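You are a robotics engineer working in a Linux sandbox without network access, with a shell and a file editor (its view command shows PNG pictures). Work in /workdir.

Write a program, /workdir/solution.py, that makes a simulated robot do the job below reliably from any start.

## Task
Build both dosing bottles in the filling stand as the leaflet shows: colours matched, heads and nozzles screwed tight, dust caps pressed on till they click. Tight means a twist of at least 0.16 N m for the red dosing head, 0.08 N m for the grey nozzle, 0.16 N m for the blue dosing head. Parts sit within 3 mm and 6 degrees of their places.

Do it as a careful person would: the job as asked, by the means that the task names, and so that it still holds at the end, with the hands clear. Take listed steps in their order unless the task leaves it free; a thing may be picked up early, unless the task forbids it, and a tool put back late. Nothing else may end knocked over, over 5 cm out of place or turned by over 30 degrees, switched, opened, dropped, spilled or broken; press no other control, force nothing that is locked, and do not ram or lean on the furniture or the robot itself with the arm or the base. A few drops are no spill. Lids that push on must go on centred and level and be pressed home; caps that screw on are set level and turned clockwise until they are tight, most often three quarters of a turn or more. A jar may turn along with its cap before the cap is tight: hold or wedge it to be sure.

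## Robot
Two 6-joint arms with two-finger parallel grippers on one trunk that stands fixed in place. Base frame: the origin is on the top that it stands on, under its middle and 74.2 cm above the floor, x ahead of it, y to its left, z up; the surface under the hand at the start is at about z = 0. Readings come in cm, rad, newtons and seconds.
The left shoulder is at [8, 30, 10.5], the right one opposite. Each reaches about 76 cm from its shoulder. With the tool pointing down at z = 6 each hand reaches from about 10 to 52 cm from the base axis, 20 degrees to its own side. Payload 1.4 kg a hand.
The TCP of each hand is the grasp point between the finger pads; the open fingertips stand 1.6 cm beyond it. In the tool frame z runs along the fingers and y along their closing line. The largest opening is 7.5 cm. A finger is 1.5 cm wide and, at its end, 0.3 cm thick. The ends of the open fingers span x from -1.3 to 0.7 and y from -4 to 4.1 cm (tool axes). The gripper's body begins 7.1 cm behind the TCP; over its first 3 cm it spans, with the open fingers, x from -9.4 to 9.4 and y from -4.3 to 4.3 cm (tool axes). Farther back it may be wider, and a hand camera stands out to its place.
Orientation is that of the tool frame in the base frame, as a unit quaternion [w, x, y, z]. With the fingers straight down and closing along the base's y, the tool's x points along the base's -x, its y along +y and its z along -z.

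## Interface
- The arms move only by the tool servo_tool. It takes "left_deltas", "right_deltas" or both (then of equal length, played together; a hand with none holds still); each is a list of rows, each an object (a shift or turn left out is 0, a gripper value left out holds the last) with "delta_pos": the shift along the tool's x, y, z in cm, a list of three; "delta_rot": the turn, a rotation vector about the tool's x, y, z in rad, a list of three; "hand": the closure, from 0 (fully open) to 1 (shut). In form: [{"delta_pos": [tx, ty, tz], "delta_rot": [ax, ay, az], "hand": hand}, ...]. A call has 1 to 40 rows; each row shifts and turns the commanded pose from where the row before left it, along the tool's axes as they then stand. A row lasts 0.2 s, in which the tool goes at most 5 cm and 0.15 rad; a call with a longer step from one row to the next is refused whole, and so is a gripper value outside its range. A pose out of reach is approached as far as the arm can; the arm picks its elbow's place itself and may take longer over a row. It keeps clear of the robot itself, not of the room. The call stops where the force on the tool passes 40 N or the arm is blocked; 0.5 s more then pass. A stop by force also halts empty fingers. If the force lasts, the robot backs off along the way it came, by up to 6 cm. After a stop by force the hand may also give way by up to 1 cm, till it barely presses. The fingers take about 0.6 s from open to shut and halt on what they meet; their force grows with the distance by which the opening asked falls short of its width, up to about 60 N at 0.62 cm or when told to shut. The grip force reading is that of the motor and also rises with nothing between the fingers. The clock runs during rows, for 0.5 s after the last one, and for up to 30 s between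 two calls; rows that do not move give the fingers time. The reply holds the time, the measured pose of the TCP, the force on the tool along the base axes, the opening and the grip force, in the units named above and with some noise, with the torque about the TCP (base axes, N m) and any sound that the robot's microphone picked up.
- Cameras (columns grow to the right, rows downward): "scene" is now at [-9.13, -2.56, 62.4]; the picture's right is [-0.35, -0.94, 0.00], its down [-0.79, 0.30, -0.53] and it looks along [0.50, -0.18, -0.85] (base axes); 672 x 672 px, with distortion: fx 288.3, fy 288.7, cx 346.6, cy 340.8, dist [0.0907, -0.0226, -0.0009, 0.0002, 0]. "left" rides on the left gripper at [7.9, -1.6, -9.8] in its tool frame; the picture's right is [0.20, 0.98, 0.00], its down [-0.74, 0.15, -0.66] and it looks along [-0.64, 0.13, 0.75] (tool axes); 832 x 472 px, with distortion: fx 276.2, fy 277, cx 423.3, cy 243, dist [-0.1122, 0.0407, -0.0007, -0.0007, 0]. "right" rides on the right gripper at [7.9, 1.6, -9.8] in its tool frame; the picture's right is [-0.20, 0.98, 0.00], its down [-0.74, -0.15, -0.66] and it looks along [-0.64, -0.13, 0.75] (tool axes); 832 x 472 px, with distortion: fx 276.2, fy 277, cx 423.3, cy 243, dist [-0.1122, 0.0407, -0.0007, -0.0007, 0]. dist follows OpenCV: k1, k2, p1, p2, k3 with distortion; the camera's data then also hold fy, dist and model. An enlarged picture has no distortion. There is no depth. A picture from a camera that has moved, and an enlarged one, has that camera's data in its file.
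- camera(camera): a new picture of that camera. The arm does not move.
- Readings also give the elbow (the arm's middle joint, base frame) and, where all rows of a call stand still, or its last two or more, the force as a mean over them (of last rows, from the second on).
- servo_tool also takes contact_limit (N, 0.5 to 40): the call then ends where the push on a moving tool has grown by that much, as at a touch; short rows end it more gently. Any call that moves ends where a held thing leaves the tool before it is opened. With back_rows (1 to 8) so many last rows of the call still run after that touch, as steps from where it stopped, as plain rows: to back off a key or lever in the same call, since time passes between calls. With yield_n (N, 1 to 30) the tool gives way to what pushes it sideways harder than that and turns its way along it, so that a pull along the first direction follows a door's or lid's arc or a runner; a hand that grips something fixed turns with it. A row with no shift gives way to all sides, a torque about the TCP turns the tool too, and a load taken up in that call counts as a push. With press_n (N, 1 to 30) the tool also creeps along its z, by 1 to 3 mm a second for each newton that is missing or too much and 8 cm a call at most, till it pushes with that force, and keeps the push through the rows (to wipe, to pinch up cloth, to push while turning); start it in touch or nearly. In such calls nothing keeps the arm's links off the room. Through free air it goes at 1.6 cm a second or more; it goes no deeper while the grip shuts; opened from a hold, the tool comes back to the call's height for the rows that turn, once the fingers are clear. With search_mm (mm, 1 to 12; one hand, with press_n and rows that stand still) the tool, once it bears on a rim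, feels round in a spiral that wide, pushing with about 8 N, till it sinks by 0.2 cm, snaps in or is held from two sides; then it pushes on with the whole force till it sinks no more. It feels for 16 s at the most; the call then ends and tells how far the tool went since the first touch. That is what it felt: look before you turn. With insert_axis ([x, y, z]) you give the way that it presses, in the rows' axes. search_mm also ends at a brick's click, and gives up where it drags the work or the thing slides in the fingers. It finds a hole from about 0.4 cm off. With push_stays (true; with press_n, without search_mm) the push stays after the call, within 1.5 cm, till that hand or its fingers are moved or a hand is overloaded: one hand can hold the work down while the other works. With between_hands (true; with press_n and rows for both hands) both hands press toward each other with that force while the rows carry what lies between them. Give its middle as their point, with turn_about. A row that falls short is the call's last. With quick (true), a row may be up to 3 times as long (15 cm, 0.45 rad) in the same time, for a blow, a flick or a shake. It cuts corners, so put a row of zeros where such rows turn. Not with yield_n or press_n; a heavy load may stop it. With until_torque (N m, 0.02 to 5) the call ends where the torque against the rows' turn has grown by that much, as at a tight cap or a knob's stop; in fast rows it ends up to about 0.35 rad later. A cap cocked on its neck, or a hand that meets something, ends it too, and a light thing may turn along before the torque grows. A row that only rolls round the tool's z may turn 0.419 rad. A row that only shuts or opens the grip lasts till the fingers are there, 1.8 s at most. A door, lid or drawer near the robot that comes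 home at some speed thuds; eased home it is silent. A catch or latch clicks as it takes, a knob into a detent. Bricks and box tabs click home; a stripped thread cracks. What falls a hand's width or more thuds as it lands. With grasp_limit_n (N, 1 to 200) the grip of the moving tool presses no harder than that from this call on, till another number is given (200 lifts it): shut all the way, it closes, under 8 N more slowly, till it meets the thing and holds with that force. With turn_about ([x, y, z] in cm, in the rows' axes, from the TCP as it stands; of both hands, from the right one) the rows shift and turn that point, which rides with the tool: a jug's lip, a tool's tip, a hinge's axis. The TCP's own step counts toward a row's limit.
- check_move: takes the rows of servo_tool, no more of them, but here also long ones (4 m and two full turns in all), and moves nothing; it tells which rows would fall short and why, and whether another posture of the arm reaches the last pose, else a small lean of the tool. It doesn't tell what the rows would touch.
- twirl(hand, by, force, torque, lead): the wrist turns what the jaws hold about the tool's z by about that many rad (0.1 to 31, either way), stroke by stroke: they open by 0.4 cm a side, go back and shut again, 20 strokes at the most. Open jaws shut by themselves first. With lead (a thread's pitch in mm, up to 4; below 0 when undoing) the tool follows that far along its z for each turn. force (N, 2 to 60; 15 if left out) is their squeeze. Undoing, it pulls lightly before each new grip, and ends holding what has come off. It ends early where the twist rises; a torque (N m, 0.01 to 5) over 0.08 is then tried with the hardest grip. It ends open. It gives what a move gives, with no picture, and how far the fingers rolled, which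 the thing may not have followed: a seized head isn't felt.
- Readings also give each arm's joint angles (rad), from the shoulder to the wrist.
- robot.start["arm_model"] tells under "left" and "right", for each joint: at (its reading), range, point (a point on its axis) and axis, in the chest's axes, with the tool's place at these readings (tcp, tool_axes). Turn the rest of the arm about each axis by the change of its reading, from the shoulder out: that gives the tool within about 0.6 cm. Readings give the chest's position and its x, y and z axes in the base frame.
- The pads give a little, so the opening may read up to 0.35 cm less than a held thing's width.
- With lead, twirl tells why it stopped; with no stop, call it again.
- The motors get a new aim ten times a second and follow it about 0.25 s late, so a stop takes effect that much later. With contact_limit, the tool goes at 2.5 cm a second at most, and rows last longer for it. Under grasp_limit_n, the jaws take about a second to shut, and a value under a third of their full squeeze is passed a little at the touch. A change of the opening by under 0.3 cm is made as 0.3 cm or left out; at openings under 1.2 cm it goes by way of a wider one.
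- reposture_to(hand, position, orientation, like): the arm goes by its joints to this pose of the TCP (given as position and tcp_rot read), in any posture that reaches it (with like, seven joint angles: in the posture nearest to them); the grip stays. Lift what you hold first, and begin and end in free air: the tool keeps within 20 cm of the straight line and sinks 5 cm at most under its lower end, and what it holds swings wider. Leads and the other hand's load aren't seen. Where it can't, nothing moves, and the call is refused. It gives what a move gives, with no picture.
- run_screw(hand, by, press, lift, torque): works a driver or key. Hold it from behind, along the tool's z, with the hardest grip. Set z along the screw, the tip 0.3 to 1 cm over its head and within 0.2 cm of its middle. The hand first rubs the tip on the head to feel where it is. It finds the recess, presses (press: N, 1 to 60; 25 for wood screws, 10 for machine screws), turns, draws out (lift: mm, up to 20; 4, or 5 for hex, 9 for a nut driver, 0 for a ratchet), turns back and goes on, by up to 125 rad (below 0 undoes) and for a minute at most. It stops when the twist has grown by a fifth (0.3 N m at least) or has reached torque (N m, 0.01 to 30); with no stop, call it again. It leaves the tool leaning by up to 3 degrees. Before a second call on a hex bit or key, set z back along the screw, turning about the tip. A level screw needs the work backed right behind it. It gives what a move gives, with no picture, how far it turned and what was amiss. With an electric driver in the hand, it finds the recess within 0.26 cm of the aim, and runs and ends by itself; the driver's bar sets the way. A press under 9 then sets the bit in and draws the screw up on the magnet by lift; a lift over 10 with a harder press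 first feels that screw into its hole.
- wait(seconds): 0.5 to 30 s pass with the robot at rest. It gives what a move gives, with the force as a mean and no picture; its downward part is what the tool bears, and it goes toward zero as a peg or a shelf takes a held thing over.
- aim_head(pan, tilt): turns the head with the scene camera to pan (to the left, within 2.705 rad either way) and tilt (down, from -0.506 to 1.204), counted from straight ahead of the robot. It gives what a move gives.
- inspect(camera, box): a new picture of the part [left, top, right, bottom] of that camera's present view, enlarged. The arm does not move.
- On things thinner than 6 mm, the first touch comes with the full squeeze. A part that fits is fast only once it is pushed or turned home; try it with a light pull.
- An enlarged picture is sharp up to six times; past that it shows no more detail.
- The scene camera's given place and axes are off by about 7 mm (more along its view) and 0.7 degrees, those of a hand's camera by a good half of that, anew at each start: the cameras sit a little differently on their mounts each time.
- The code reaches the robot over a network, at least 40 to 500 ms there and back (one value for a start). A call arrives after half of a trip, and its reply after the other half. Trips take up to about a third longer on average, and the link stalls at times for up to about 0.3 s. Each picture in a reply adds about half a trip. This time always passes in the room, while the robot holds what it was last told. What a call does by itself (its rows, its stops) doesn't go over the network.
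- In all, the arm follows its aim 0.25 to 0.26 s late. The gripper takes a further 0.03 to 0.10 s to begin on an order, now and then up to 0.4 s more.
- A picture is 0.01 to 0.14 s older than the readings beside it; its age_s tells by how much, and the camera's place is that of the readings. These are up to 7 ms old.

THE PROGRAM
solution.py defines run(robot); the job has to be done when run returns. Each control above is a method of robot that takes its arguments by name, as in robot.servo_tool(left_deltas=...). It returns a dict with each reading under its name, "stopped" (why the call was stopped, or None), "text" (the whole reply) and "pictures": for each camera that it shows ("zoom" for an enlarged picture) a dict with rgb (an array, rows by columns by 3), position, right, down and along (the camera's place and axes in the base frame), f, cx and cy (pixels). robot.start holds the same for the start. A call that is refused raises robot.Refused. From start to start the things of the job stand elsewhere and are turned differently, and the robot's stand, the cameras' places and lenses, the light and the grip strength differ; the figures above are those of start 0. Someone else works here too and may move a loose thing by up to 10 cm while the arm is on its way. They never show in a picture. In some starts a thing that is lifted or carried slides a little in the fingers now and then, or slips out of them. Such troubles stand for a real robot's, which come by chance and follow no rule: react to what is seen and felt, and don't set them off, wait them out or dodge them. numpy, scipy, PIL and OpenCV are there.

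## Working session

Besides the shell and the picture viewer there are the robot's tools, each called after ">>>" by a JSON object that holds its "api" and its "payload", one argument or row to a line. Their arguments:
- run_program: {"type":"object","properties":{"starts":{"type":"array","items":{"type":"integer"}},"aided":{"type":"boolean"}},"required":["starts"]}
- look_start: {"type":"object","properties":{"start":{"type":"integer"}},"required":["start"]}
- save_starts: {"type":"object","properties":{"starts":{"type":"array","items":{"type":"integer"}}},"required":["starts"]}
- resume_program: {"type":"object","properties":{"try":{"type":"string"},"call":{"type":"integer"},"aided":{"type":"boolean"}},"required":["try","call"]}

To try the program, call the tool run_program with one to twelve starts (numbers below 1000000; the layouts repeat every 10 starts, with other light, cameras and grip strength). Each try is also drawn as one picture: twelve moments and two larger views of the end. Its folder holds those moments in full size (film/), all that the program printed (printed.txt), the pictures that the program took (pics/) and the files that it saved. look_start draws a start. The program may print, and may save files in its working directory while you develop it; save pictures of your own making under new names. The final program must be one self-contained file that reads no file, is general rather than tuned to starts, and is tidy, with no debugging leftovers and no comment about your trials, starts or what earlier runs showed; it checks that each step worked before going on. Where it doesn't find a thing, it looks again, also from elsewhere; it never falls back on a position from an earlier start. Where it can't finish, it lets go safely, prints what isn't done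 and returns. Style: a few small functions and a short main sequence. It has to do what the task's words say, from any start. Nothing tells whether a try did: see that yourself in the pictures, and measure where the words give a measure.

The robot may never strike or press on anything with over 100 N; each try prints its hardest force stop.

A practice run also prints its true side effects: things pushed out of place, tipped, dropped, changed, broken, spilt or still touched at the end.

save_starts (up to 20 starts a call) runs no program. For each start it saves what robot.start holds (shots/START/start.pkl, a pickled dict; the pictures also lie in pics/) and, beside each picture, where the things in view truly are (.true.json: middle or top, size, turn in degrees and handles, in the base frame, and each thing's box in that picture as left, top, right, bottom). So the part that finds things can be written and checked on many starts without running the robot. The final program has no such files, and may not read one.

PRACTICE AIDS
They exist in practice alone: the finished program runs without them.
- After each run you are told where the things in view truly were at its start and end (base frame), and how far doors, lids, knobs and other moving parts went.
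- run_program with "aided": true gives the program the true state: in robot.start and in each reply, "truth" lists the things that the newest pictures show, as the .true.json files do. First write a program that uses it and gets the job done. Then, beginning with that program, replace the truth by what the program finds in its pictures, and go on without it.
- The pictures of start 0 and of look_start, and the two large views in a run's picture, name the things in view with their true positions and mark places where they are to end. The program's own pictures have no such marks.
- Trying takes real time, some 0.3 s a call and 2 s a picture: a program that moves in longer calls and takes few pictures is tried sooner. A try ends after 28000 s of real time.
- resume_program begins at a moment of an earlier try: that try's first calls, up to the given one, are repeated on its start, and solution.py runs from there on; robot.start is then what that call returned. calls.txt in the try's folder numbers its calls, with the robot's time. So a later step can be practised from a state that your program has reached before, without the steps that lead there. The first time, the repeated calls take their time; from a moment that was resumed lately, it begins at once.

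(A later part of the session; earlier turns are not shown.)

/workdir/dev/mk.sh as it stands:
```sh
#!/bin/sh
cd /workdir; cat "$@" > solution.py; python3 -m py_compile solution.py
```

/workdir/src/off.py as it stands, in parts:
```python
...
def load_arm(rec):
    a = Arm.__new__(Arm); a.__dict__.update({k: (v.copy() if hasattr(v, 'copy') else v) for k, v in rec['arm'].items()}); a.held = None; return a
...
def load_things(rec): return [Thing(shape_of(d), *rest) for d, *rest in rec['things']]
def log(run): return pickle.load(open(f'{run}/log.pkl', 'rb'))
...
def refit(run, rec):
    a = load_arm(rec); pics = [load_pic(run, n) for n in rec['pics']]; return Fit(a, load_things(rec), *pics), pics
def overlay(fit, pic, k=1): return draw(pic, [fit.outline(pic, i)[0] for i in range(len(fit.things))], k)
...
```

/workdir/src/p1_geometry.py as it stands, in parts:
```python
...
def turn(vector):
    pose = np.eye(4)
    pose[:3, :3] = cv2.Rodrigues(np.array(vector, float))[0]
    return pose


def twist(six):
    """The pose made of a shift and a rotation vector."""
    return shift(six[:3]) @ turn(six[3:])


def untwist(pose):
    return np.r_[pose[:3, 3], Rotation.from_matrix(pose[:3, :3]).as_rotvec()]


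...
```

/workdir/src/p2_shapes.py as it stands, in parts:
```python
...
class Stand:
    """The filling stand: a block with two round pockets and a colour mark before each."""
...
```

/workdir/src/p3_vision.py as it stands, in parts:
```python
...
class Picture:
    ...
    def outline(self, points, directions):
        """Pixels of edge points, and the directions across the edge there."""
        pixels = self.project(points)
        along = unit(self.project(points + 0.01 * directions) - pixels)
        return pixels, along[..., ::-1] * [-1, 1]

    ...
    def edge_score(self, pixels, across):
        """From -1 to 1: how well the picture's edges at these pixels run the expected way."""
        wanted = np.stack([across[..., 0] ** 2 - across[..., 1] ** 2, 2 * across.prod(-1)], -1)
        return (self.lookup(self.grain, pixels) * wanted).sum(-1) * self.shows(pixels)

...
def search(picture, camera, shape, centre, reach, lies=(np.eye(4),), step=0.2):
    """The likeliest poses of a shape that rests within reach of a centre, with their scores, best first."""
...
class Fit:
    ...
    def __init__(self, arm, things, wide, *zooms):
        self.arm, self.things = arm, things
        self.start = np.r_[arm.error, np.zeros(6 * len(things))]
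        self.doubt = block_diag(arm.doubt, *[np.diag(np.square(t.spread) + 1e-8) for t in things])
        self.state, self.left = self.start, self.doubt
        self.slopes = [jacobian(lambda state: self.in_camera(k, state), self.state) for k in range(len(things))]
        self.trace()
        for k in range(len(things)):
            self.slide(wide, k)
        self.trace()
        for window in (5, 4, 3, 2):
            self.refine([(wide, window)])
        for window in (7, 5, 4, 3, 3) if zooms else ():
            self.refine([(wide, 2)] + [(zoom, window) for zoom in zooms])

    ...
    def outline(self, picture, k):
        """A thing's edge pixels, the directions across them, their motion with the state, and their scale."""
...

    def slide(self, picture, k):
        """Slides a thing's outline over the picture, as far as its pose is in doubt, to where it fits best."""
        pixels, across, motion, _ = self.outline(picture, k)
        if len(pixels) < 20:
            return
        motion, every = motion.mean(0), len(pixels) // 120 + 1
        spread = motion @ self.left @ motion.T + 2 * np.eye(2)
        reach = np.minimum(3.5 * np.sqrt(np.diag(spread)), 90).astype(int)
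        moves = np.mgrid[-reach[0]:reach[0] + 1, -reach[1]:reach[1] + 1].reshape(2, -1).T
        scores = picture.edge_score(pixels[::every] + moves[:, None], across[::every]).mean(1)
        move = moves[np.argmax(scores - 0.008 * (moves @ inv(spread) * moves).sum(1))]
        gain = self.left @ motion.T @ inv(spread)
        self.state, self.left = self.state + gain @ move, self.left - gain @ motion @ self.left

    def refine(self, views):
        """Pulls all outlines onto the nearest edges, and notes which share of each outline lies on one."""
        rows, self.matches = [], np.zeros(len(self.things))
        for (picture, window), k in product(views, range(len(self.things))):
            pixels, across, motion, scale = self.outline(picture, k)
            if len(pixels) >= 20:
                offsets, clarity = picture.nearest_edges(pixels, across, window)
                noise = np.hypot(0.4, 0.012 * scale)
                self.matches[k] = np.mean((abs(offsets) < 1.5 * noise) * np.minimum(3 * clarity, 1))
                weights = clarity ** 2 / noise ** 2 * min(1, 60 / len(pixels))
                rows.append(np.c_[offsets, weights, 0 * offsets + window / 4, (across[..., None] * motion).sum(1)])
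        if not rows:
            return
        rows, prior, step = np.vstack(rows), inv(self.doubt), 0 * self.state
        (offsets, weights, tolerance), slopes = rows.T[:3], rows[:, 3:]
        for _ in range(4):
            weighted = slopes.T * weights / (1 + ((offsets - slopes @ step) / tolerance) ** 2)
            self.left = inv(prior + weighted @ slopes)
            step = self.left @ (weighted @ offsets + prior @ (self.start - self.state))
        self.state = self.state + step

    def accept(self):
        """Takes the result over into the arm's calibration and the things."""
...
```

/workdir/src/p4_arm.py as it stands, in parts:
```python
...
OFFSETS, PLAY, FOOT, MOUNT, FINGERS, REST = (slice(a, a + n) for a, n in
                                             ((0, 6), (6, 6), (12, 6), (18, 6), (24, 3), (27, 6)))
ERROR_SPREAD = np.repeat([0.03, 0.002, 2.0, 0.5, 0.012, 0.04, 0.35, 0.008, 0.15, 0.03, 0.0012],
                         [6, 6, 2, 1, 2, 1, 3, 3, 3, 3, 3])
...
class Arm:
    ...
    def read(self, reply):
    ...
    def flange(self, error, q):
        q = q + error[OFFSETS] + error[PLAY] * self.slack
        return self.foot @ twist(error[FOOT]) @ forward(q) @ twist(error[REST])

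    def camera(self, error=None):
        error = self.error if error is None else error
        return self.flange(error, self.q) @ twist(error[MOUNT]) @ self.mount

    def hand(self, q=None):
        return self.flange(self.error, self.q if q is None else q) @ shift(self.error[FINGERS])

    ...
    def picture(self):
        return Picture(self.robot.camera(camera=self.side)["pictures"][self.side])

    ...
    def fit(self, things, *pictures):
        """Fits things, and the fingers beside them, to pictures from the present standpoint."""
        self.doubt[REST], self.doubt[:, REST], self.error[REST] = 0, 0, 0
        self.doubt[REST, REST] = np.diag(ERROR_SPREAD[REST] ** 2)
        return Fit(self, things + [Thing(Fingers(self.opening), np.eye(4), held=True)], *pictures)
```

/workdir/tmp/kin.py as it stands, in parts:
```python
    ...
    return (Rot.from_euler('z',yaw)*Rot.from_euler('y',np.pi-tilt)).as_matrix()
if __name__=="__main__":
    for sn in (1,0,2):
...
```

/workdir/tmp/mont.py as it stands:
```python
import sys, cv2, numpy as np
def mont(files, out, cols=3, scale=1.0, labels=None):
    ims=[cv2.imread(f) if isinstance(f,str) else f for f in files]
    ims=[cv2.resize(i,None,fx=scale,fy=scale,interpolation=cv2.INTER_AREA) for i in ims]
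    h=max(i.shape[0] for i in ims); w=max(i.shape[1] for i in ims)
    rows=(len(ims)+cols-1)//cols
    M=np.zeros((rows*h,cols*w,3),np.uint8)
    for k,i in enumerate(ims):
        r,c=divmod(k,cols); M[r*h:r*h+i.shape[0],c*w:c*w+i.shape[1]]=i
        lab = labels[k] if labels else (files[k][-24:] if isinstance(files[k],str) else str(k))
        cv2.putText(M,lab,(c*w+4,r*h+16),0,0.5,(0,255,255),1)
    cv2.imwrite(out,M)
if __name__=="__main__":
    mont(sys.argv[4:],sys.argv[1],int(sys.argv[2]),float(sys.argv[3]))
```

```bash
cd /workdir && cat src/t1.py src/debug.py src/off.py src/mk.sh
```

```text
STAND = Stand()
ANY_YAW = [turn(a * Z) for a in np.arange(0, 2 * np.pi, 0.09)]
FLOOR = [(np.zeros(3), 999, 9.8)]
def polar_pose(arm, radius, angle, height, lean, roll=0):
    return arm.base @ turn(angle * Z) @ shift([radius, 0, height]) @ turn(roll * Z) @ pointing(lean)
def run(robot):
    arms = {s: Arm(robot, s) for s in ('left', 'right')}
    for s, a in arms.items():
        a.move(shift(2 * Z) @ a.hand()); a.travel(polar_pose(a, 20, np.sign(a.foot[1, 3]) * 1.3, 18, .2), FLOOR)
    a = arms['right']
    for angle in (-1.3, -.65, 0, .65, 1.3):
        a.travel(polar_pose(a, 17, angle, 19, .2), FLOOR); a.picture()
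    t = [t for t in robot.start['truth'] if t['name'] == 'filling stand']
    if not t: t = [t for r in LOG for t in r['truth'] if t['name'] == 'filling stand']
    stand = Thing(STAND, shift([*t[0]['centre'][:2], 0]) @ turn(np.radians(t[0]['yaw']) * Z))
    for out, aside, height, lean, roll in ((2, 0, 15, .15, 0), (2, -6, 13, 0, .9), (0, 0, 13, 0, 1.6), (2, 6, 13, 0, -.9), (0, 0, 13, 0, -1.6), (-7, 0, 20, .5, 0), (3, 13, 17, .2, 0), (3, -13, 17, .2, 0), (5, 0, 13, -.15, 0)):
        frame = a.facing(stand.place) @ turn(roll * Z); p = apply(frame, np.array([out, aside, height]))
        goal = a.facing(p, roll) @ pointing(lean)
        try:
            if not a.allows([goal]): say('skip'); continue
            a.travel(shift(1.5 * Z) @ goal, FLOOR); a.move(goal, learn=True); say('miss', untwist(inv(goal) @ a.hand()), (a.bias * 1000).round(), (a.friction * 1000).round())
        except Trouble as e: say(e); continue
        fit = a.fit([stand], a.picture())
        if fit.matches[0] > .4: fit.accept()
    say(a.error); say(np.sqrt(np.diag(a.doubt)))
    for angle in (1.3, .78, .26, -.26, -.78, -1.3):
        a.travel(polar_pose(a, 15, angle, 17, .12), FLOOR); a.picture()
    for angle in (-1.2, -.8, .8, 1.2):
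        a.travel(polar_pose(a, 33, angle, 17, .2), FLOOR); a.picture()


# ================= development only =================
import pickle, time, os
np.set_printoptions(precision=3, suppress=True, linewidth=220)
LOG = []; TXT = open('log.txt', 'w', buffering=1)
class Spy:
    def __init__(s, robot): s.r = robot; s.n = 0; s.start = robot.start; s.Refused = robot.Refused; s.truth = {}; s.t = 0; s.last = None; s.note(robot.start)
    def note(s, r):
        s.t = r.get('t', s.t)
        if 'truth' in r: s.last = r['truth']
        for k in r:
            if not (k.startswith(('left_', 'right_', 'chest', 'head', 'truth', 'pictures', 'arm_model')) or k in ('t', 'text', 'stopped', 'taken', 'every row is in reach') or 'allow a turn' in k or 'fall short' in k): print('   !! call', s.n, k, str(r[k])[:200], file=TXT)
        if r.get('stopped'): print('   !! call', s.n, 'stopped', r['stopped'], file=TXT)
    def __getattr__(s, name):
        f = getattr(s.r, name)
        def call(**kw):
            s.n += 1; r = f(**kw); s.note(r)
            for c, p in r.get('pictures', {}).items(): p['file'] = '%03d_%s' % (s.n, c)
            return r
        return call
def say(*a): print('%4d %6.1f' % (SPY.n, SPY.t), *a, file=TXT)
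_pinit = Picture.__init__
def pinit(s, data): _pinit(s, data); s.data = data
Picture.__init__ = pinit
def describe(sh): return ('stand',) if isinstance(sh, Stand) else ('fingers', sh.half * 2) if isinstance(sh, Fingers) else ('lathe', sh.colour, sh.pieces)
def short(sh): d = describe(sh); return d[0] if d[0] != 'lathe' else d[2][-1][0] + ('*' if len(d[2]) > 1 else '')
def armstate(a): return {k: (v.copy() if hasattr(v, 'copy') else v) for k, v in vars(a).items() if k not in ('robot', 'held')}
_finit = Fit.__init__
def finit(s, arm, things, *pics):
    rec = dict(n=SPY.n, arm=armstate(arm), things=[(describe(t.shape), t.pose.copy(), t.spread, t.held, t.pivot) for t in things], pics=[p.data['file'] for p in pics], truth=SPY.last)
    _finit(s, arm, things, *pics); rec.update(state=s.state, matches=s.matches, accepted=False); s.rec = rec; LOG.append(rec)
    d = s.state[len(arm.error):].reshape(-1, 6)
    say('fit', ' | '.join('%s %.2f' % (short(t.shape), m) + (' %s %s' % (x[:3].round(2), np.degrees(x[3:5]).round(1)) if np.any(t.spread) else '') for t, m, x in zip(things, s.matches, d)), 'cam', untwist(inv(arm.camera()) @ arm.camera(s.state)).round(3))
Fit.__init__ = finit
_accept = Fit.accept
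def accept(s): s.rec['accepted'] = True; _accept(s)
Fit.accept = accept
_picture = Arm.picture
def picture(s): p = _picture(s); LOG.append(dict(n=SPY.n, arm=armstate(s), pics=[p.data['file']], truth=SPY.last)); return p
Arm.picture = picture
_run = run
def run(robot):
    global SPY
    SPY = Spy(robot); t0 = time.process_time()
    try: _run(SPY)
    finally: pickle.dump(LOG, open('log.pkl', 'wb')); say('cpu %.0f' % (time.process_time() - t0))
"""offline helpers: exec(open('src/off.py').read())"""
import pickle, json, glob, sys, time, os
exec(''.join(open('/workdir/src/%s.py' % f).read() for f in ('p1_geometry', 'p2_shapes', 'p3_vision', 'p4_arm')))
np.set_printoptions(precision=3, suppress=True, linewidth=220)
sys.path.insert(0, '/workdir/tmp'); from mont import mont
def load_pic(run, name):
    d = json.load(open(f'{run}/pics/{name}.json')); d = {k: (np.array(v) if isinstance(v, list) else v) for k, v in d.items()}
    d['rgb'] = cv2.imread(f'{run}/pics/{name}.png')[:, :, ::-1].copy(); p = Picture(d); p.data = d; return p
def load_arm(rec):
    a = Arm.__new__(Arm); a.__dict__.update({k: (v.copy() if hasattr(v, 'copy') else v) for k, v in rec['arm'].items()}); a.held = None; return a
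def shape_of(d): return Stand() if d[0] == 'stand' else Fingers(d[1]) if d[0] == 'fingers' else lathe(d[1], *d[2])
def load_things(rec): return [Thing(shape_of(d), *rest) for d, *rest in rec['things']]
def log(run): return pickle.load(open(f'{run}/log.pkl', 'rb'))
def draw(pic, uvs, k=1, cols=((0, 255, 255), (255, 0, 255), (255, 255, 0), (0, 128, 255), (0, 255, 0))):
    img = cv2.resize(np.ascontiguousarray(pic.data['rgb'][:, :, ::-1]), None, fx=k, fy=k, interpolation=cv2.INTER_CUBIC); H, W = img.shape[:2]
    for i, uv in enumerate(uvs):
        for u, v in (uv + .5) * k - .5:
            if 0 <= u < W - 1 and 0 <= v < H - 1: img[int(round(v)), int(round(u))] = cols[i % len(cols)]
    return img
def refit(run, rec):
    a = load_arm(rec); pics = [load_pic(run, n) for n in rec['pics']]; return Fit(a, load_things(rec), *pics), pics
def overlay(fit, pic, k=1): return draw(pic, [fit.outline(pic, i)[0] for i in range(len(fit.things))], k)
NAMES = {'iron oxide bottle': ('bottle', 'red'), 'cobalt oxide bottle': ('bottle', 'blue'), 'pin guide': ('guide', None), 'dosing pin': ('pin', None), 'hanger collar': ('collar', None), 'red dosing head': ('head', 'red'), 'blue dosing head': ('head', 'blue'), 'grey nozzle': ('nozzle', None), 'red dust cap': ('cap', 'red'), 'blue dust cap': ('cap', 'blue')}
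def all_truth(L):
    T = {}
    for r in L:
        for t in r.get('truth') or []:
            if t['name'] in NAMES: T[(*NAMES[t['name']], tuple(t['centre']))] = t
    return T
#!/bin/sh
# mk.sh task.py [extra...]  -> solution.py
cd /workdir/src; cat p1_geometry.py p2_shapes.py p3_vision.py p4_arm.py "$@" > ../solution.py; python3 -m py_compile ../solution.py
```

```bash
cd /workdir && for s in 20 21 22 23 24 25 28 29; do echo == $s; grep -v miss runs/029_start$s/log.txt | cut -c1-260; done
```

```text
== 20
  20   47.1 fit stand 0.60 | fingers 0.54 cam [-0.775  0.25   0.928  0.044 -0.014 -0.008]
  24   54.0 fit stand 0.66 | fingers 0.95 cam [ 0.199  0.418  0.231 -0.004  0.001  0.008]
  28   61.1 fit stand 0.67 | fingers 0.98 cam [ 0.21   0.007 -0.002 -0.001  0.004  0.007]
  33   73.9 fit stand 0.65 | fingers 0.95 cam [-0.229  0.104  0.038  0.003 -0.001 -0.001]
  37   80.9 fit stand 0.62 | fingers 0.93 cam [ 0.037 -0.007  0.006 -0.001 -0.001 -0.001]
  41   91.6 fit stand 0.82 | fingers 0.99 cam [-0.06  -0.231 -0.207  0.     0.004  0.001]
  45   98.9 fit stand 0.70 | fingers 0.96 cam [-0.014  0.003  0.006  0.001 -0.001 -0.001]
  49  107.0 fit stand 0.00 | fingers 0.98 cam [ 0.     0.     0.002  0.    -0.    -0.   ]
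  53  113.8 fit stand 0.48 | fingers 0.98 cam [ 0.015  0.144  0.165 -0.002  0.001 -0.001]
  53  113.8 [ 0.004  0.01  -0.008  0.059 -0.001  0.009  0.003  0.002  0.     0.     0.001  0.003  1.384 -0.336 -0.415 -0.003 -0.002  0.002 -0.652 -0.285  0.495  0.001 -0.008  0.004  0.847 -0.427 -0.214 -0.12  -0.016 -0.001  0.
 -0.002 -0.   ]
  53  113.8 [0.024 0.008 0.006 0.006 0.002 0.003 0.001 0.001 0.002 0.002 0.001 0.001 0.077 0.063 0.086 0.004 0.005 0.024 0.026 0.025 0.113 0.001 0.002 0.001 0.074 0.029 0.087 0.022 0.024 0.024 0.001 0.001 0.001]
  73  162.8 cpu 2
== 21
  20   45.6 fit stand 0.36 | fingers 0.99 cam [-0.072  0.377  0.787  0.043 -0.02  -0.029]
  24   51.8 fit stand 0.34 | fingers 0.99 cam [-1.285  1.08   0.725  0.077  0.043  0.009]
  28   57.8 fit stand 0.65 | fingers 0.99 cam [-1.082 -0.421  0.56   0.008  0.067 -0.028]
  32   67.5 fit stand 0.65 | fingers 0.96 cam [-1.019  0.44   0.333 -0.006 -0.001 -0.006]
  36   74.4 fit stand 0.60 | fingers 1.00 cam [-0.152 -0.053 -0.108 -0.007  0.003 -0.001]
  40   84.0 fit stand 0.58 | fingers 0.98 cam [-0.188 -0.192 -0.141 -0.001  0.011  0.001]
  44   90.7 fit stand 0.79 | fingers 0.93 cam [-0.036 -0.01   0.027  0.002 -0.001 -0.001]
  48   97.1 fit stand 0.75 | fingers 0.93 cam [-0.019 -0.046 -0.026 -0.    -0.005 -0.004]
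  52  102.8 fit stand 0.70 | fingers 0.99 cam [ 0.016  0.044  0.005  0.     0.    -0.001]
  52  102.8 [-0.003 -0.01  -0.013  0.041 -0.016 -0.083  0.002  0.    -0.001  0.002  0.002  0.     0.57   0.195 -0.396 -0.023 -0.017 -0.01  -0.389 -0.192  0.368  0.001 -0.004  0.001  0.443 -0.204  0.112 -0.011 -0.001 -0.009  0.
  0.    -0.   ]
  52  102.8 [0.024 0.009 0.008 0.007 0.003 0.003 0.001 0.001 0.002 0.001 0.001 0.001 0.082 0.097 0.151 0.006 0.004 0.024 0.032 0.028 0.106 0.001 0.002 0.001 0.07  0.033 0.083 0.026 0.025 0.027 0.001 0.001 0.001]
  72  149.0 cpu 3
== 22
  20   51.1 fit stand 0.67 | fingers 0.94 cam [-0.681  0.178  0.229 -0.018  0.009  0.   ]
  24   58.0 fit stand 0.48 | fingers 1.00 cam [ 0.564  0.085  0.363 -0.007 -0.013 -0.013]
  28   65.0 fit stand 0.55 | fingers 0.91 cam [-0.092  0.002  0.13  -0.001 -0.001 -0.   ]
  33   78.2 fit stand 0.63 | fingers 0.98 cam [ 0.006  0.043  0.05   0.002  0.002 -0.004]
  37   85.3 fit stand 0.64 | fingers 0.99 cam [ 0.096  0.001 -0.073  0.001 -0.001 -0.001]
  41   96.0 fit stand 0.74 | fingers 0.98 cam [-0.044  0.08   0.082 -0.006  0.003 -0.   ]
  45  103.2 fit stand 0.79 | fingers 0.95 cam [ 0.024 -0.07  -0.057  0.003 -0.003 -0.001]
  49  111.0 fit stand 0.68 | fingers 1.00 cam [ 0.078 -0.114 -0.035  0.002 -0.001 -0.001]
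  53  117.4 fit stand 0.70 | fingers 0.98 cam [ 0.075  0.079 -0.032 -0.002  0.003  0.002]
  53  117.4 [-0.001  0.015  0.005 -0.038  0.006 -0.009  0.003  0.001 -0.    -0.     0.002  0.002 -0.507  0.339  0.112 -0.002 -0.013 -0.004 -0.095 -0.182 -0.066  0.001 -0.005 -0.004  0.408  0.021  0.    -0.05   0.045 -0.029 -0.001
 -0.001 -0.   ]
  53  117.4 [0.024 0.008 0.007 0.006 0.002 0.003 0.001 0.001 0.002 0.002 0.001 0.001 0.063 0.052 0.088 0.004 0.005 0.024 0.029 0.024 0.12  0.001 0.002 0.001 0.08  0.029 0.091 0.022 0.024 0.025 0.001 0.001 0.001]
  73  169.3 cpu 2
== 23
  20   45.6 fit stand 0.52 | fingers 1.00 cam [ 0.191 -0.252  0.112 -0.042 -0.023  0.043]
  24   51.3 fit stand 0.63 | fingers 0.96 cam [ 0.087  0.244  0.166  0.001  0.003 -0.001]
  28   57.2 fit stand 0.64 | fingers 0.98 cam [ 0.05  -0.005 -0.053 -0.004  0.006  0.001]
  33   68.4 fit stand 0.79 | fingers 1.00 cam [-0.16   0.237  0.1    0.014  0.005 -0.001]
  37   74.3 fit stand 0.80 | fingers 0.99 cam [0.118 0.125 0.017 0.001 0.001 0.001]
  41   84.0 fit stand 0.85 | fingers 0.96 cam [ 0.012  0.005  0.099 -0.007  0.     0.001]
  45   90.0 fit stand 0.75 | fingers 0.98 cam [ 0.097 -0.137 -0.059  0.004 -0.004 -0.01 ]
  49   97.1 fit stand 0.93 | fingers 0.95 cam [-0.006 -0.028 -0.01   0.001 -0.    -0.   ]
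  53  102.5 fit stand 0.49 | fingers 0.90 cam [ 0.064  0.084  0.142 -0.009  0.003  0.002]
  53  102.5 [ 0.001  0.023 -0.007 -0.039 -0.018  0.043  0.003  0.001 -0.002  0.003  0.001  0.002 -0.866 -0.255  0.155 -0.006 -0.018 -0.002 -0.131 -0.048  0.045  0.004 -0.004 -0.003  0.359 -0.09   0.012 -0.011  0.032  0.007 -0.001
 -0.    -0.   ]
  53  102.5 [0.024 0.007 0.006 0.005 0.002 0.003 0.001 0.001 0.001 0.001 0.001 0.001 0.059 0.049 0.085 0.003 0.005 0.024 0.027 0.024 0.123 0.001 0.002 0.001 0.081 0.026 0.094 0.03  0.022 0.028 0.001 0.001 0.001]
  73  148.1 cpu 2
== 24
  20   45.5 fit stand 0.47 | fingers 0.99 cam [ 1.03   0.186 -0.274  0.071 -0.015  0.014]
  24   51.0 fit stand 0.60 | fingers 0.99 cam [-0.191  0.627  0.002  0.008  0.006  0.005]
  28   57.0 fit stand 0.55 | fingers 0.95 cam [-0.012  0.047 -0.01   0.001  0.002  0.004]
  33   68.4 fit stand 0.71 | fingers 0.99 cam [ 0.033  0.174  0.161  0.005 -0.001 -0.001]
  37   74.4 fit stand 0.69 | fingers 0.99 cam [ 0.032 -0.007  0.04  -0.003 -0.004 -0.002]
  37   74.4 the right arm does not reach [ 13. -33.  20.]
  41   84.0 fit stand 0.89 | fingers 0.95 cam [-0.056 -0.072 -0.075  0.002  0.001 -0.001]
  45   91.8 fit stand 0.40 | fingers 0.98 cam [-0.083 -0.19  -0.234  0.    -0.007 -0.009]
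  49   97.7 fit stand 0.50 | fingers 0.97 cam [ 0.079  0.055  0.08  -0.     0.001  0.002]
  49   97.7 [-0.001 -0.013 -0.01   0.109 -0.005  0.009  0.004  0.002  0.     0.     0.001  0.001  2.313  0.065 -1.056  0.01   0.003 -0.    -0.053 -0.013 -0.347  0.001 -0.008  0.007  0.442 -0.048 -0.239 -0.056  0.044  0.009 -0.001
 -0.001  0.001]
  49   97.7 [0.024 0.008 0.008 0.007 0.002 0.003 0.001 0.001 0.002 0.002 0.001 0.001 0.059 0.044 0.145 0.003 0.006 0.024 0.034 0.025 0.111 0.001 0.002 0.001 0.075 0.036 0.085 0.023 0.024 0.024 0.001 0.001 0.001]
  69  143.1 cpu 2
== 25
  20   45.7 fit stand 0.58 | fingers 0.96 cam [-0.107  0.15  -0.317  0.006 -0.003 -0.041]
  24   51.9 fit stand 0.68 | fingers 0.99 cam [-0.12   0.372  0.074  0.001  0.005  0.006]
  28   58.3 fit stand 0.62 | fingers 0.98 cam [-0.106  0.126 -0.049 -0.004  0.007  0.001]
  33   70.3 fit stand 0.65 | fingers 0.98 cam [ 0.011  0.19   0.058  0.003 -0.    -0.002]
  37   76.8 fit stand 0.65 | fingers 1.00 cam [ 0.144  0.118 -0.025  0.005 -0.001 -0.001]
  41   87.0 fit stand 0.88 | fingers 0.96 cam [ 0.017 -0.014 -0.025 -0.007  0.003 -0.002]
  45   93.4 fit stand 0.80 | fingers 0.99 cam [ 0.092 -0.052 -0.033  0.003 -0.003 -0.006]
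  49  101.0 fit stand 0.68 | fingers 0.95 cam [ 0.012  0.039 -0.096  0.001  0.    -0.   ]
  53  107.0 fit stand 0.42 | fingers 1.00 cam [ 0.013  0.074  0.07  -0.005  0.001  0.001]
  53  107.0 [ 0.003  0.019  0.005  0.02   0.021 -0.026  0.003  0.003 -0.     0.     0.002  0.001  0.827  0.304 -0.175 -0.003 -0.023 -0.002 -0.003  0.013 -0.568 -0.001 -0.005 -0.004  0.472 -0.08  -0.078 -0.096  0.009  0.007 -0.
 -0.002  0.   ]
  53  107.0 [0.024 0.007 0.006 0.005 0.002 0.002 0.001 0.001 0.002 0.002 0.001 0.001 0.057 0.042 0.075 0.002 0.006 0.024 0.027 0.024 0.115 0.001 0.002 0.001 0.076 0.026 0.088 0.022 0.026 0.026 0.001 0.001 0.001]
  73  154.5 cpu 2
== 28
  20   54.1 fit stand 0.57 | fingers 0.99 cam [-1.009  0.009 -0.539 -0.023  0.003 -0.005]
  24   61.5 fit stand 0.73 | fingers 0.92 cam [ 0.06   0.39   0.175 -0.002 -0.013 -0.006]
  28   69.1 fit stand 0.50 | fingers 0.95 cam [-0.291  0.156 -0.121  0.005 -0.002 -0.004]
  33   82.6 fit stand 0.68 | fingers 0.92 cam [ 0.079 -0.016 -0.023  0.004  0.002 -0.003]
  37   90.2 fit stand 0.68 | fingers 0.99 cam [ 0.062  0.099 -0.031 -0.     0.002  0.   ]
  41  102.0 fit stand 0.73 | fingers 0.99 cam [ 0.02  -0.024 -0.068 -0.005  0.    -0.001]
  45  109.9 fit stand 0.76 | fingers 0.98 cam [ 0.042 -0.041 -0.038  0.001 -0.    -0.001]
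  49  119.2 fit stand 0.57 | fingers 0.93 cam [ 0.144 -0.087 -0.084  0.002 -0.001 -0.001]
  53  126.7 fit stand 0.57 | fingers 0.99 cam [ 0.107  0.053  0.035 -0.001  0.001  0.   ]
  53  126.7 [-0.     0.002 -0.007 -0.013  0.029 -0.001  0.003  0.003  0.     0.003  0.002  0.002 -0.289  0.353 -0.338  0.007 -0.014  0.003  0.21  -0.142 -0.638  0.003 -0.002 -0.002  0.38   0.5    0.155 -0.051  0.061 -0.008 -0.001
 -0.001 -0.   ]
  53  126.7 [0.024 0.007 0.008 0.006 0.002 0.003 0.001 0.001 0.002 0.001 0.001 0.001 0.049 0.044 0.132 0.003 0.005 0.024 0.028 0.025 0.117 0.001 0.002 0.001 0.077 0.027 0.09  0.022 0.022 0.026 0.001 0.001 0.001]
  73  182.0 cpu 2
== 29
  20   47.0 fit stand 0.33 | fingers 0.97 cam [-0.287  0.494  0.412  0.035  0.001 -0.014]
  24   53.1 fit stand 0.38 | fingers 0.90 cam [ 0.523  0.511 -0.317  0.043  0.007 -0.042]
  28   59.6 fit stand 0.33 | fingers 0.95 cam [ 0.397  1.314  0.014  0.06   0.017 -0.03 ]
  33   71.9 fit stand 0.33 | fingers 0.93 cam [ 0.053  0.066  0.441 -0.001 -0.013 -0.031]
  37   78.3 fit stand 0.34 | fingers 0.98 cam [-0.837 -1.361  0.112 -0.044 -0.019 -0.013]
  41   88.2 fit stand 0.29 | fingers 0.90 cam [ 0.208  0.073  0.415  0.023 -0.008 -0.029]
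  45   94.8 fit stand 0.67 | fingers 0.91 cam [-0.382  0.    -0.331  0.007  0.028 -0.098]
  49  102.4 fit stand 0.73 | fingers 0.92 cam [-0.165 -0.793 -1.52   0.004  0.001  0.02 ]
  53  108.3 fit stand 0.48 | fingers 0.97 cam [ 0.25   0.4    0.807  0.014 -0.007  0.001]
  53  108.3 [ 0.001  0.013 -0.041  0.078  0.016 -0.088 -0.001 -0.002  0.     0.     0.001  0.001  1.337  0.64  -1.496 -0.022 -0.017 -0.006 -0.041 -0.003 -0.192  0.003  0.006  0.006  0.253 -0.111 -0.159 -0.055  0.002  0.03  -0.
 -0.001  0.   ]
  53  108.3 [0.024 0.012 0.014 0.012 0.005 0.007 0.001 0.002 0.002 0.002 0.001 0.002 0.091 0.061 0.242 0.005 0.008 0.024 0.137 0.133 0.128 0.002 0.004 0.002 0.13  0.134 0.131 0.028 0.029 0.029 0.001 0.001 0.001]
  73  155.6 cpu 4
```

```bash
cd /workdir && cat > tmp/v1.py <<'E'
exec(open('src/off.py').read())
ims=[]
for s,i in ((20,0),(21,0),(29,0),(28,0),(28,1),(20,7)):
    run=f'runs/029_start{s}'; L=[r for r in log(run) if 'things' in r]
    f,p=refit(run,L[i]); cv2.imwrite(f'tmp/o{len(ims)}.png',overlay(f,p[0])); ims.append(f'tmp/o{len(ims)}.png')
os.system('python3 tmp/mont.py tmp/m.png 2 1 '+' '.join(ims))
E
python3 tmp/v1.py
```

```text
Traceback (most recent call last):
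  File "/workdir/tmp/v1.py", line 5, in <module>
    f,p=refit(run,L[i]); cv2.imwrite(f'tmp/o{len(ims)}.png',overlay(f,p[0])); ims.append(f'tmp/o{len(ims)}.png')
        ~~~~~^^^^^^^^^^
  File "<string>", line 21, in refit
  File "<string>", line 7, in load_pic
FileNotFoundError: [Errno 2] No such file or directory: 'runs/029_start20/pics/020_right.json'
```

View /workdir/tmp/m.png

```text
The path /workdir/tmp/m.png does not exist. Please provide a valid path.
```

```bash
cd /workdir && ls runs/029_start20/pics | grep png | tr '\n' ' '; head -30 runs/029_start20/calls.txt | cut -c1-150
```

```text
000_left.png 000_right.png 000_scene.png 010_right.png 013_right.png 016_right.png 019_right.png 022_right.png 027_right.png 032_right.png 037_right.png 043_right.png 048_right.png 053_right.png 058_right.png 063_right.png 068_right.png 071_right.png 073_right.png 076_right.png 078_right.png 081_right.png 083_right.png 086_right.png 088_right.png 091_right.png 093_right.png 1 1.7 s servo_tool
2 2.9 s reposture_to
3 9.1 s servo_tool
4 11.0 s servo_tool
5 12.1 s reposture_to
6 16.7 s servo_tool
7 19.6 s servo_tool
8 20.1 s camera
9 24.7 s servo_tool
10 25.1 s camera
11 29.8 s servo_tool
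12 30.2 s camera
13 34.9 s servo_tool
14 35.3 s camera
15 40.0 s servo_tool
16 40.4 s camera
17 40.9 s check_move
18 45.4 s servo_tool
19 47.1 s servo_tool
20 47.4 s camera
21 48.1 s check_move
22 52.2 s servo_tool
23 54.0 s servo_tool
24 54.4 s camera
25 55.0 s check_move
26 59.4 s servo_tool
27 61.1 s servo_tool
28 61.4 s camera
29 62.0 s check_move
30 71.0 s servo_tool
```

```bash
cd /workdir && python3 - <<'E'
s=open('src/off.py').read()
s=s.replace("def load_pic(run, name):\n","""@lru_cache(None)
def pic_files(run):
    calls = [int(l.split()[0]) for l in open(f'{run}/calls.txt') if l.split()[3] in ('camera', 'inspect')]
    files = sorted((os.path.basename(f)[:-4] for f in glob.glob(f'{run}/pics/*.png') if not os.path.basename(f).startswith('000')), key=lambda n: int(n.split('_')[0]))
    return dict(zip(calls, files))
def load_pic(run, name):
    name = pic_files(run)[int(name.split('_')[0])]
""")
open('src/off.py','w').write(s)
E
python3 tmp/v1.py
```

```text
(no output)
```

View /workdir/tmp/m.png

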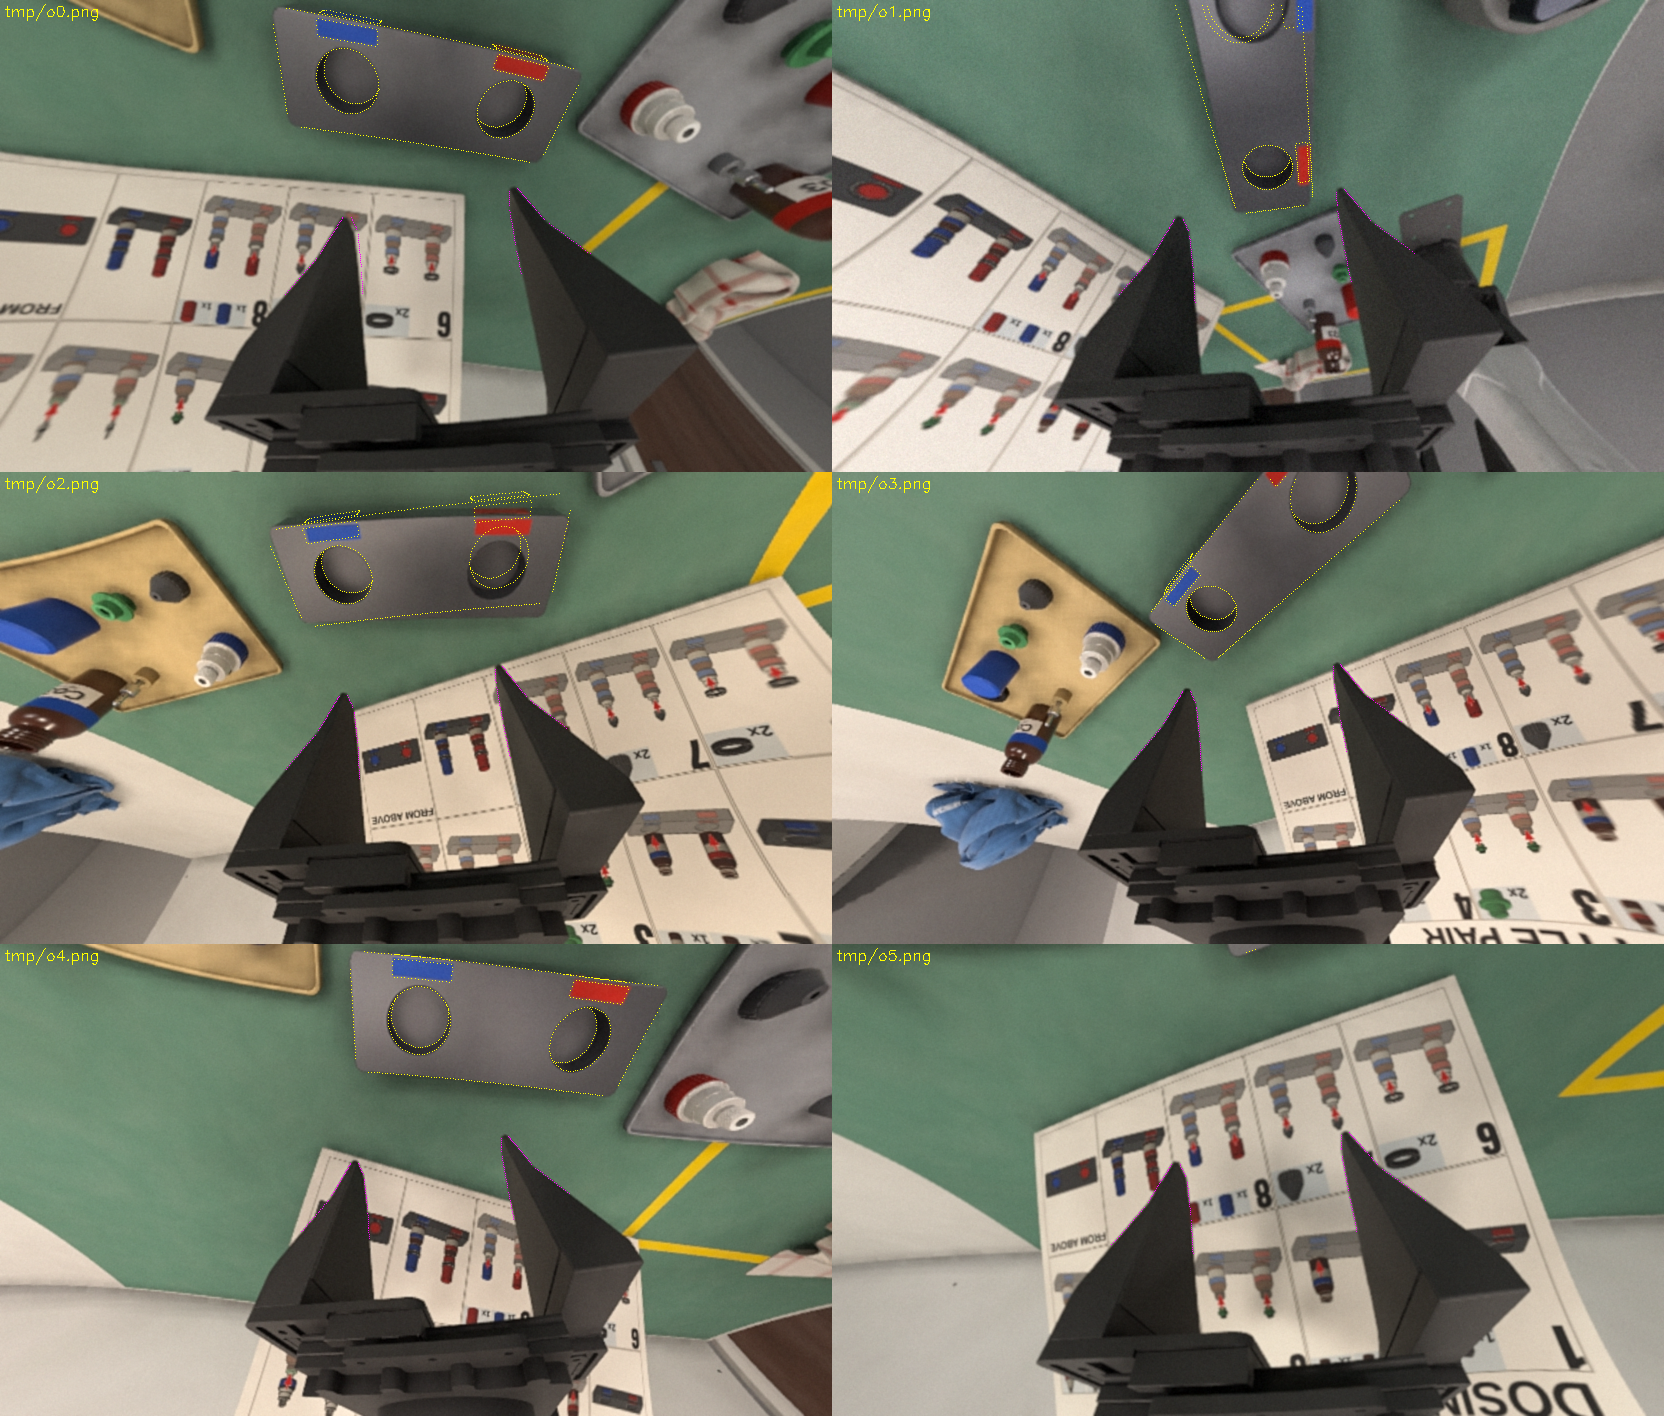

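```bash
cd /workdir && python3 - <<'E'
s=open('src/p4_arm.py').read()
s=s.replace("return self.flange(error, self.q) @ twist(error[MOUNT]) @ self.mount","return self.flange(error, self.q) @ self.mount @ twist(error[MOUNT])")
open('src/p4_arm.py','w').write(s)
s=open('src/p3_vision.py').read()
a=s.index("    def slide(self"); b=s.index("    def refine(self")
s=s[:a]+'''    def slide(self, picture, k, slack):
        """Tries a thing's outline all over the four main ways in which it is in doubt, and keeps the best."""
        pixels, across, motion, _ = self.outline(picture, k)
        if len(pixels) < 20:
            return
        pixels, across, motion = (values[::len(pixels) // 90 + 1] for values in (pixels, across, motion))
        root = np.linalg.cholesky(self.left)
        _, sizes, modes = np.linalg.svd(np.vstack(motion @ root), full_matrices=False)
        sizes, modes = sizes[:4] / np.sqrt(len(pixels)), root @ modes[:4].T
        steps = max(1.8, (np.maximum(sizes, 1).prod() / 200) ** 0.25) / sizes
        tries = np.stack(np.meshgrid(*[np.arange(-(3.5 // s), 3.5 // s + 1) * s for s in steps]), -1).reshape(-1, 4)
        tries = tries[norm(tries, axis=1) < 3.5]
        scores = np.concatenate([picture.edge_score(pixels + np.tensordot(some, motion @ modes, (1, 2)), across).mean(1)
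                                 for some in np.array_split(tries, len(tries) // 4000 + 1)])
        self.state = self.state + modes @ tries[np.argmax(scores - 0.008 * (tries ** 2).sum(1))]
        self.left = self.left - modes * (1 - np.minimum(slack * steps, 1) ** 2) @ modes.T

'''+s[b:]
s=s.replace('''        for k in range(len(things)):
            self.slide(wide, k)
''','''        for k, slack in product(range(len(things)), (2, 0.7)):
            self.slide(wide, k, slack)
''')
open('src/p3_vision.py','w').write(s)
E
cat > tmp/v2.py <<'E'
exec(open('src/off.py').read())
def replay(s, verbose=True):
    run=f'runs/029_start{s}'; L=[r for r in log(run) if 'things' in r]
    err=np.zeros(33); doubt=np.diag(ERROR_SPREAD**2); out=[]
    for r in L:
        a=load_arm(r); a.error=err.copy(); a.doubt=doubt.copy(); t0=time.time()
        f=a.fit(load_things(r)[:1], load_pic(run,r['pics'][0]))
        d=untwist(inv(a.camera())@a.camera(f.state))
        out.append('%.2f/%.2f(%.2f,%.0f,%.1fs)'%(*f.matches,norm(d[:3]),norm(d[3:])*1000,time.time()-t0))
        if f.matches[0]>.4: f.accept()
        err,doubt=a.error,a.doubt
    if verbose: print(s,' '.join(out)); print('   off',err[OFFSETS],'play',err[PLAY]*1000,'\n   foot',err[FOOT],'mount',err[MOUNT],'fing',err[FINGERS])
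    return err,doubt
if __name__=='__main__':
    E={s:replay(s) for s in (20,21,22,23,24,25,28,29)}; pickle.dump(E,open('tmp/cal029.pkl','wb'))
E
python3 tmp/v2.py
```

```text
20 0.60/0.99(1.24,48,1.5s) 0.64/0.94(0.20,8,0.1s) 0.62/0.97(0.27,3,0.1s) 0.62/0.95(0.09,4,0.1s) 0.58/0.94(0.09,3,0.1s) 0.82/0.99(0.26,3,0.1s) 0.68/0.94(0.04,1,0.1s) 0.00/0.98(0.00,0,0.1s) 0.48/0.98(0.19,2,0.1s)
   off [ 0.004 -0.003  0.005  0.048 -0.     0.011] play [ 2.43   1.639 -0.021  0.212  0.263  2.485] 
   foot [ 1.343 -0.404 -0.453 -0.006  0.001  0.004] mount [-0.128  0.4    0.757  0.    -0.003  0.004] fing [ 0.046  0.008 -0.483]
21 0.67/0.99(1.63,84,1.2s) 0.58/0.99(0.10,6,0.1s) 0.62/0.99(0.25,10,0.1s) 0.63/0.96(0.10,7,0.1s) 0.56/1.00(0.06,6,0.1s) 0.61/0.95(0.03,3,0.1s) 0.75/0.93(0.14,6,0.1s) 0.76/0.91(0.09,8,0.1s) 0.70/0.99(0.05,1,0.1s)
   off [-0.001 -0.009 -0.005  0.032 -0.014 -0.08 ] play [ 2.244 -0.603 -0.346  1.465  1.903  1.358] 
   foot [ 0.627  0.099 -0.41  -0.019 -0.015 -0.008] mount [-0.122  0.17   0.475 -0.     0.001 -0.   ] fing [ 0.027  0.048 -0.052]
22 0.67/0.94(0.73,19,1.2s) 0.52/1.00(0.50,19,0.1s) 0.58/0.91(0.16,1,0.1s) 0.59/0.98(0.12,3,0.1s) 0.64/0.99(0.09,1,0.1s) 0.77/0.96(0.17,5,0.1s) 0.79/0.95(0.03,4,0.1s) 0.68/1.00(0.17,4,0.1s) 0.69/0.98(0.10,3,0.1s)
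   off [-0.001  0.003  0.011 -0.043  0.001 -0.017] play [ 2.882 -0.256 -0.051 -0.19   2.224  1.605] 
   foot [-0.557  0.326  0.061  0.003 -0.011 -0.005] mount [ 0.01   0.202 -0.01  -0.002 -0.007 -0.002] fing [ 0.049  0.024 -0.23 ]
23 0.57/0.99(0.34,64,1.4s) 0.64/0.96(0.14,5,0.1s) 0.59/0.98(0.11,8,0.1s) 0.78/1.00(0.11,9,0.1s) 0.78/1.00(0.15,3,0.1s) 0.86/0.96(0.08,8,0.1s) 0.77/0.98(0.15,12,0.1s) 0.91/0.95(0.05,2,0.1s) 0.49/0.92(0.18,9,0.1s)
   off [-0.     0.01   0.003 -0.047 -0.021  0.036] play [ 3.046  0.587 -1.113  3.423  0.802  2.232] 
   foot [-0.909 -0.233  0.115 -0.006 -0.014 -0.003] mount [ 0.118  0.249  0.081  0.002 -0.007 -0.002] fing [ 0.059  0.06  -0.17 ]
24 0.49/0.99(1.10,76,1.3s) 0.60/0.99(0.59,14,0.1s) 0.56/0.94(0.13,5,0.1s) 0.69/0.99(0.15,3,0.1s) 0.68/0.99(0.05,6,0.1s) 0.89/0.95(0.11,2,0.1s) 0.41/0.98(0.32,10,0.1s) 0.50/0.97(0.14,3,0.1s)
   off [-0.002 -0.019 -0.009  0.107 -0.008  0.004] play [3.042 1.785 0.039 0.475 0.8   0.649] 
   foot [ 2.234  0.092 -1.127  0.009  0.006 -0.002] mount [ 0.111  0.404 -0.221  0.001 -0.007  0.007] fing [ 0.023  0.044 -0.412]
25 0.60/0.97(0.36,41,1.4s) 0.65/0.99(0.34,6,0.1s) 0.57/0.98(0.20,9,0.1s) 0.65/0.98(0.18,1,0.1s) 0.65/1.00(0.23,2,0.1s) 0.88/0.96(0.09,7,0.1s) 0.79/0.99(0.07,8,0.1s) 0.68/0.95(0.09,2,0.1s) 0.43/1.00(0.11,4,0.1s)
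   off [ 0.001  0.008  0.015  0.012  0.017 -0.029] play [ 3.105  2.322 -0.069  0.055  1.79   0.508] 
   foot [ 0.818  0.274 -0.219 -0.002 -0.019 -0.001] mount [ 0.096  0.48  -0.525 -0.003 -0.001 -0.005] fing [ 0.052 -0.013 -0.356]
28 0.57/0.99(1.09,26,1.1s) 0.72/0.92(0.29,8,0.1s) 0.49/0.95(0.28,3,0.1s) 0.66/0.92(0.11,3,0.1s) 0.69/0.99(0.05,3,0.1s) 0.73/0.99(0.02,5,0.1s) 0.76/0.98(0.05,3,0.1s) 0.55/0.92(0.22,3,0.1s) 0.58/0.99(0.13,2,0.1s)
   off [ 0.001 -0.002 -0.005 -0.016  0.03  -0.   ] play [2.52  2.608 0.024 3.17  2.062 1.994] 
   foot [-0.339  0.384 -0.355  0.007 -0.012  0.002] mount [-0.193  0.387 -0.595  0.003 -0.    -0.002] fing [ 0.038  0.041 -0.158]
29 0.65/0.97(0.30,88,1.4s) 0.68/0.92(0.53,10,0.1s) 0.56/0.96(0.32,7,0.1s) 0.68/0.94(0.18,3,0.1s) 0.74/0.98(0.21,2,0.1s) 0.83/0.91(0.09,5,0.1s) 0.64/0.92(0.06,19,0.1s) 0.51/0.92(0.12,6,0.1s) 0.50/0.98(0.16,8,0.1s)
   off [-0.004  0.021  0.021  0.019  0.03  -0.088] play [ 1.685  0.785 -0.093  0.085  0.343 -0.25 ] 
   foot [ 1.327  0.57  -0.239 -0.01  -0.028  0.004] mount [ 0.233  0.285 -0.316 -0.    -0.     0.009] fing [ 0.062  0.035 -0.472]
```

```bash
cd /workdir && cat > tmp/v3.py <<'E'
exec(open('src/off.py').read())
ANY_YAW = [turn(a * Z) for a in np.arange(0, 2 * np.pi, 0.1)]
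for s in (20,21,22,23,24,25,28,29):
    run=f'runs/029_start{s}'; L=log(run); T=load_things([r for r in L if 'things' in r][0])[0].pose
    out=[]
    for r in L[:5]:
        a=load_arm(r); p=load_pic(run,r['pics'][0]); t0=time.time()
        f=search(p,a.camera(),Stand(),a.hand()[:3,3]*[1,1,0],25,ANY_YAW,0.5)
        out.append(' '.join('%.2f(%.1f,%.0f)'%(sc,norm((P-T)[:3,3]),np.degrees(untwist(inv(T)@P)[5])) for sc,P in f[:2])+' %.1fs'%(time.time()-t0))
    print(s,' | '.join(out))
ims=[]
for s in (20,21,23):
    run=f'runs/029_start{s}'; fs=list(pic_files(run).values()); ims+=[f'{run}/pics/{f}.png' for f in fs[:5]]
os.system('python3 tmp/mont.py tmp/m.png 5 .45 '+' '.join(ims))
E
python3 tmp/v3.py
```

```text
20  0.9s | 0.10(40.4,-171) 0.9s | 0.25(0.8,1) 0.10(36.2,-109) 0.9s | 0.50(1.6,-2) 0.11(4.4,34) 0.9s | 0.53(2.3,-1) 0.17(27.3,-22) 1.0s
21  0.9s |  0.9s |  0.8s | 0.54(1.8,-5) 0.8s | 0.52(0.5,-4) 0.8s
22 0.13(11.2,176) 0.11(23.5,-9) 0.8s | 0.42(1.1,-2) 0.9s | 0.61(1.0,-1) 0.12(18.9,-110) 0.9s | 0.12(38.3,112) 0.11(40.2,-149) 1.0s | 0.15(36.8,108) 0.13(41.3,107) 1.0s
23 0.13(21.1,39) 0.11(30.9,-75) 0.9s | 0.33(1.3,2) 0.13(22.7,31) 1.0s | 0.48(0.7,4) 0.9s | 0.18(1.6,6) 0.14(11.6,-167) 0.9s | 0.15(29.4,-61) 0.13(34.8,152) 1.1s
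24 0.12(4.5,-7) 0.9s | 0.42(2.8,2) 0.9s | 0.57(1.9,2) 0.9s | 0.22(2.8,3) 0.12(36.3,108) 1.1s | 0.15(26.8,1) 0.14(33.0,-71) 1.0s
25 0.13(40.5,116) 0.12(24.8,13) 0.9s | 0.22(1.1,-0) 0.13(23.0,4) 0.9s | 0.47(0.6,-3) 0.14(21.4,-26) 0.9s | 0.31(1.8,-3) 0.10(28.9,-0) 0.9s | 0.18(41.9,162) 0.13(29.1,-0) 0.9s
28 0.12(11.7,-173) 0.9s | 0.22(1.5,-1) 0.13(22.2,-106) 0.9s | 0.26(1.1,-2) 0.11(11.4,-179) 0.9s | 0.12(21.0,-107) 0.11(36.8,155) 1.0s | 0.12(36.9,118) 0.12(30.6,-95) 1.0s
29 0.14(4.0,-9) 0.11(29.5,26) 0.9s | 0.57(1.7,-4) 0.13(19.7,-99) 0.9s | 0.44(0.6,-8) 1.0s | 0.23(2.7,-6) 0.14(39.2,179) 1.0s | 0.13(33.7,-66) 0.12(25.4,9) 1.0s
```

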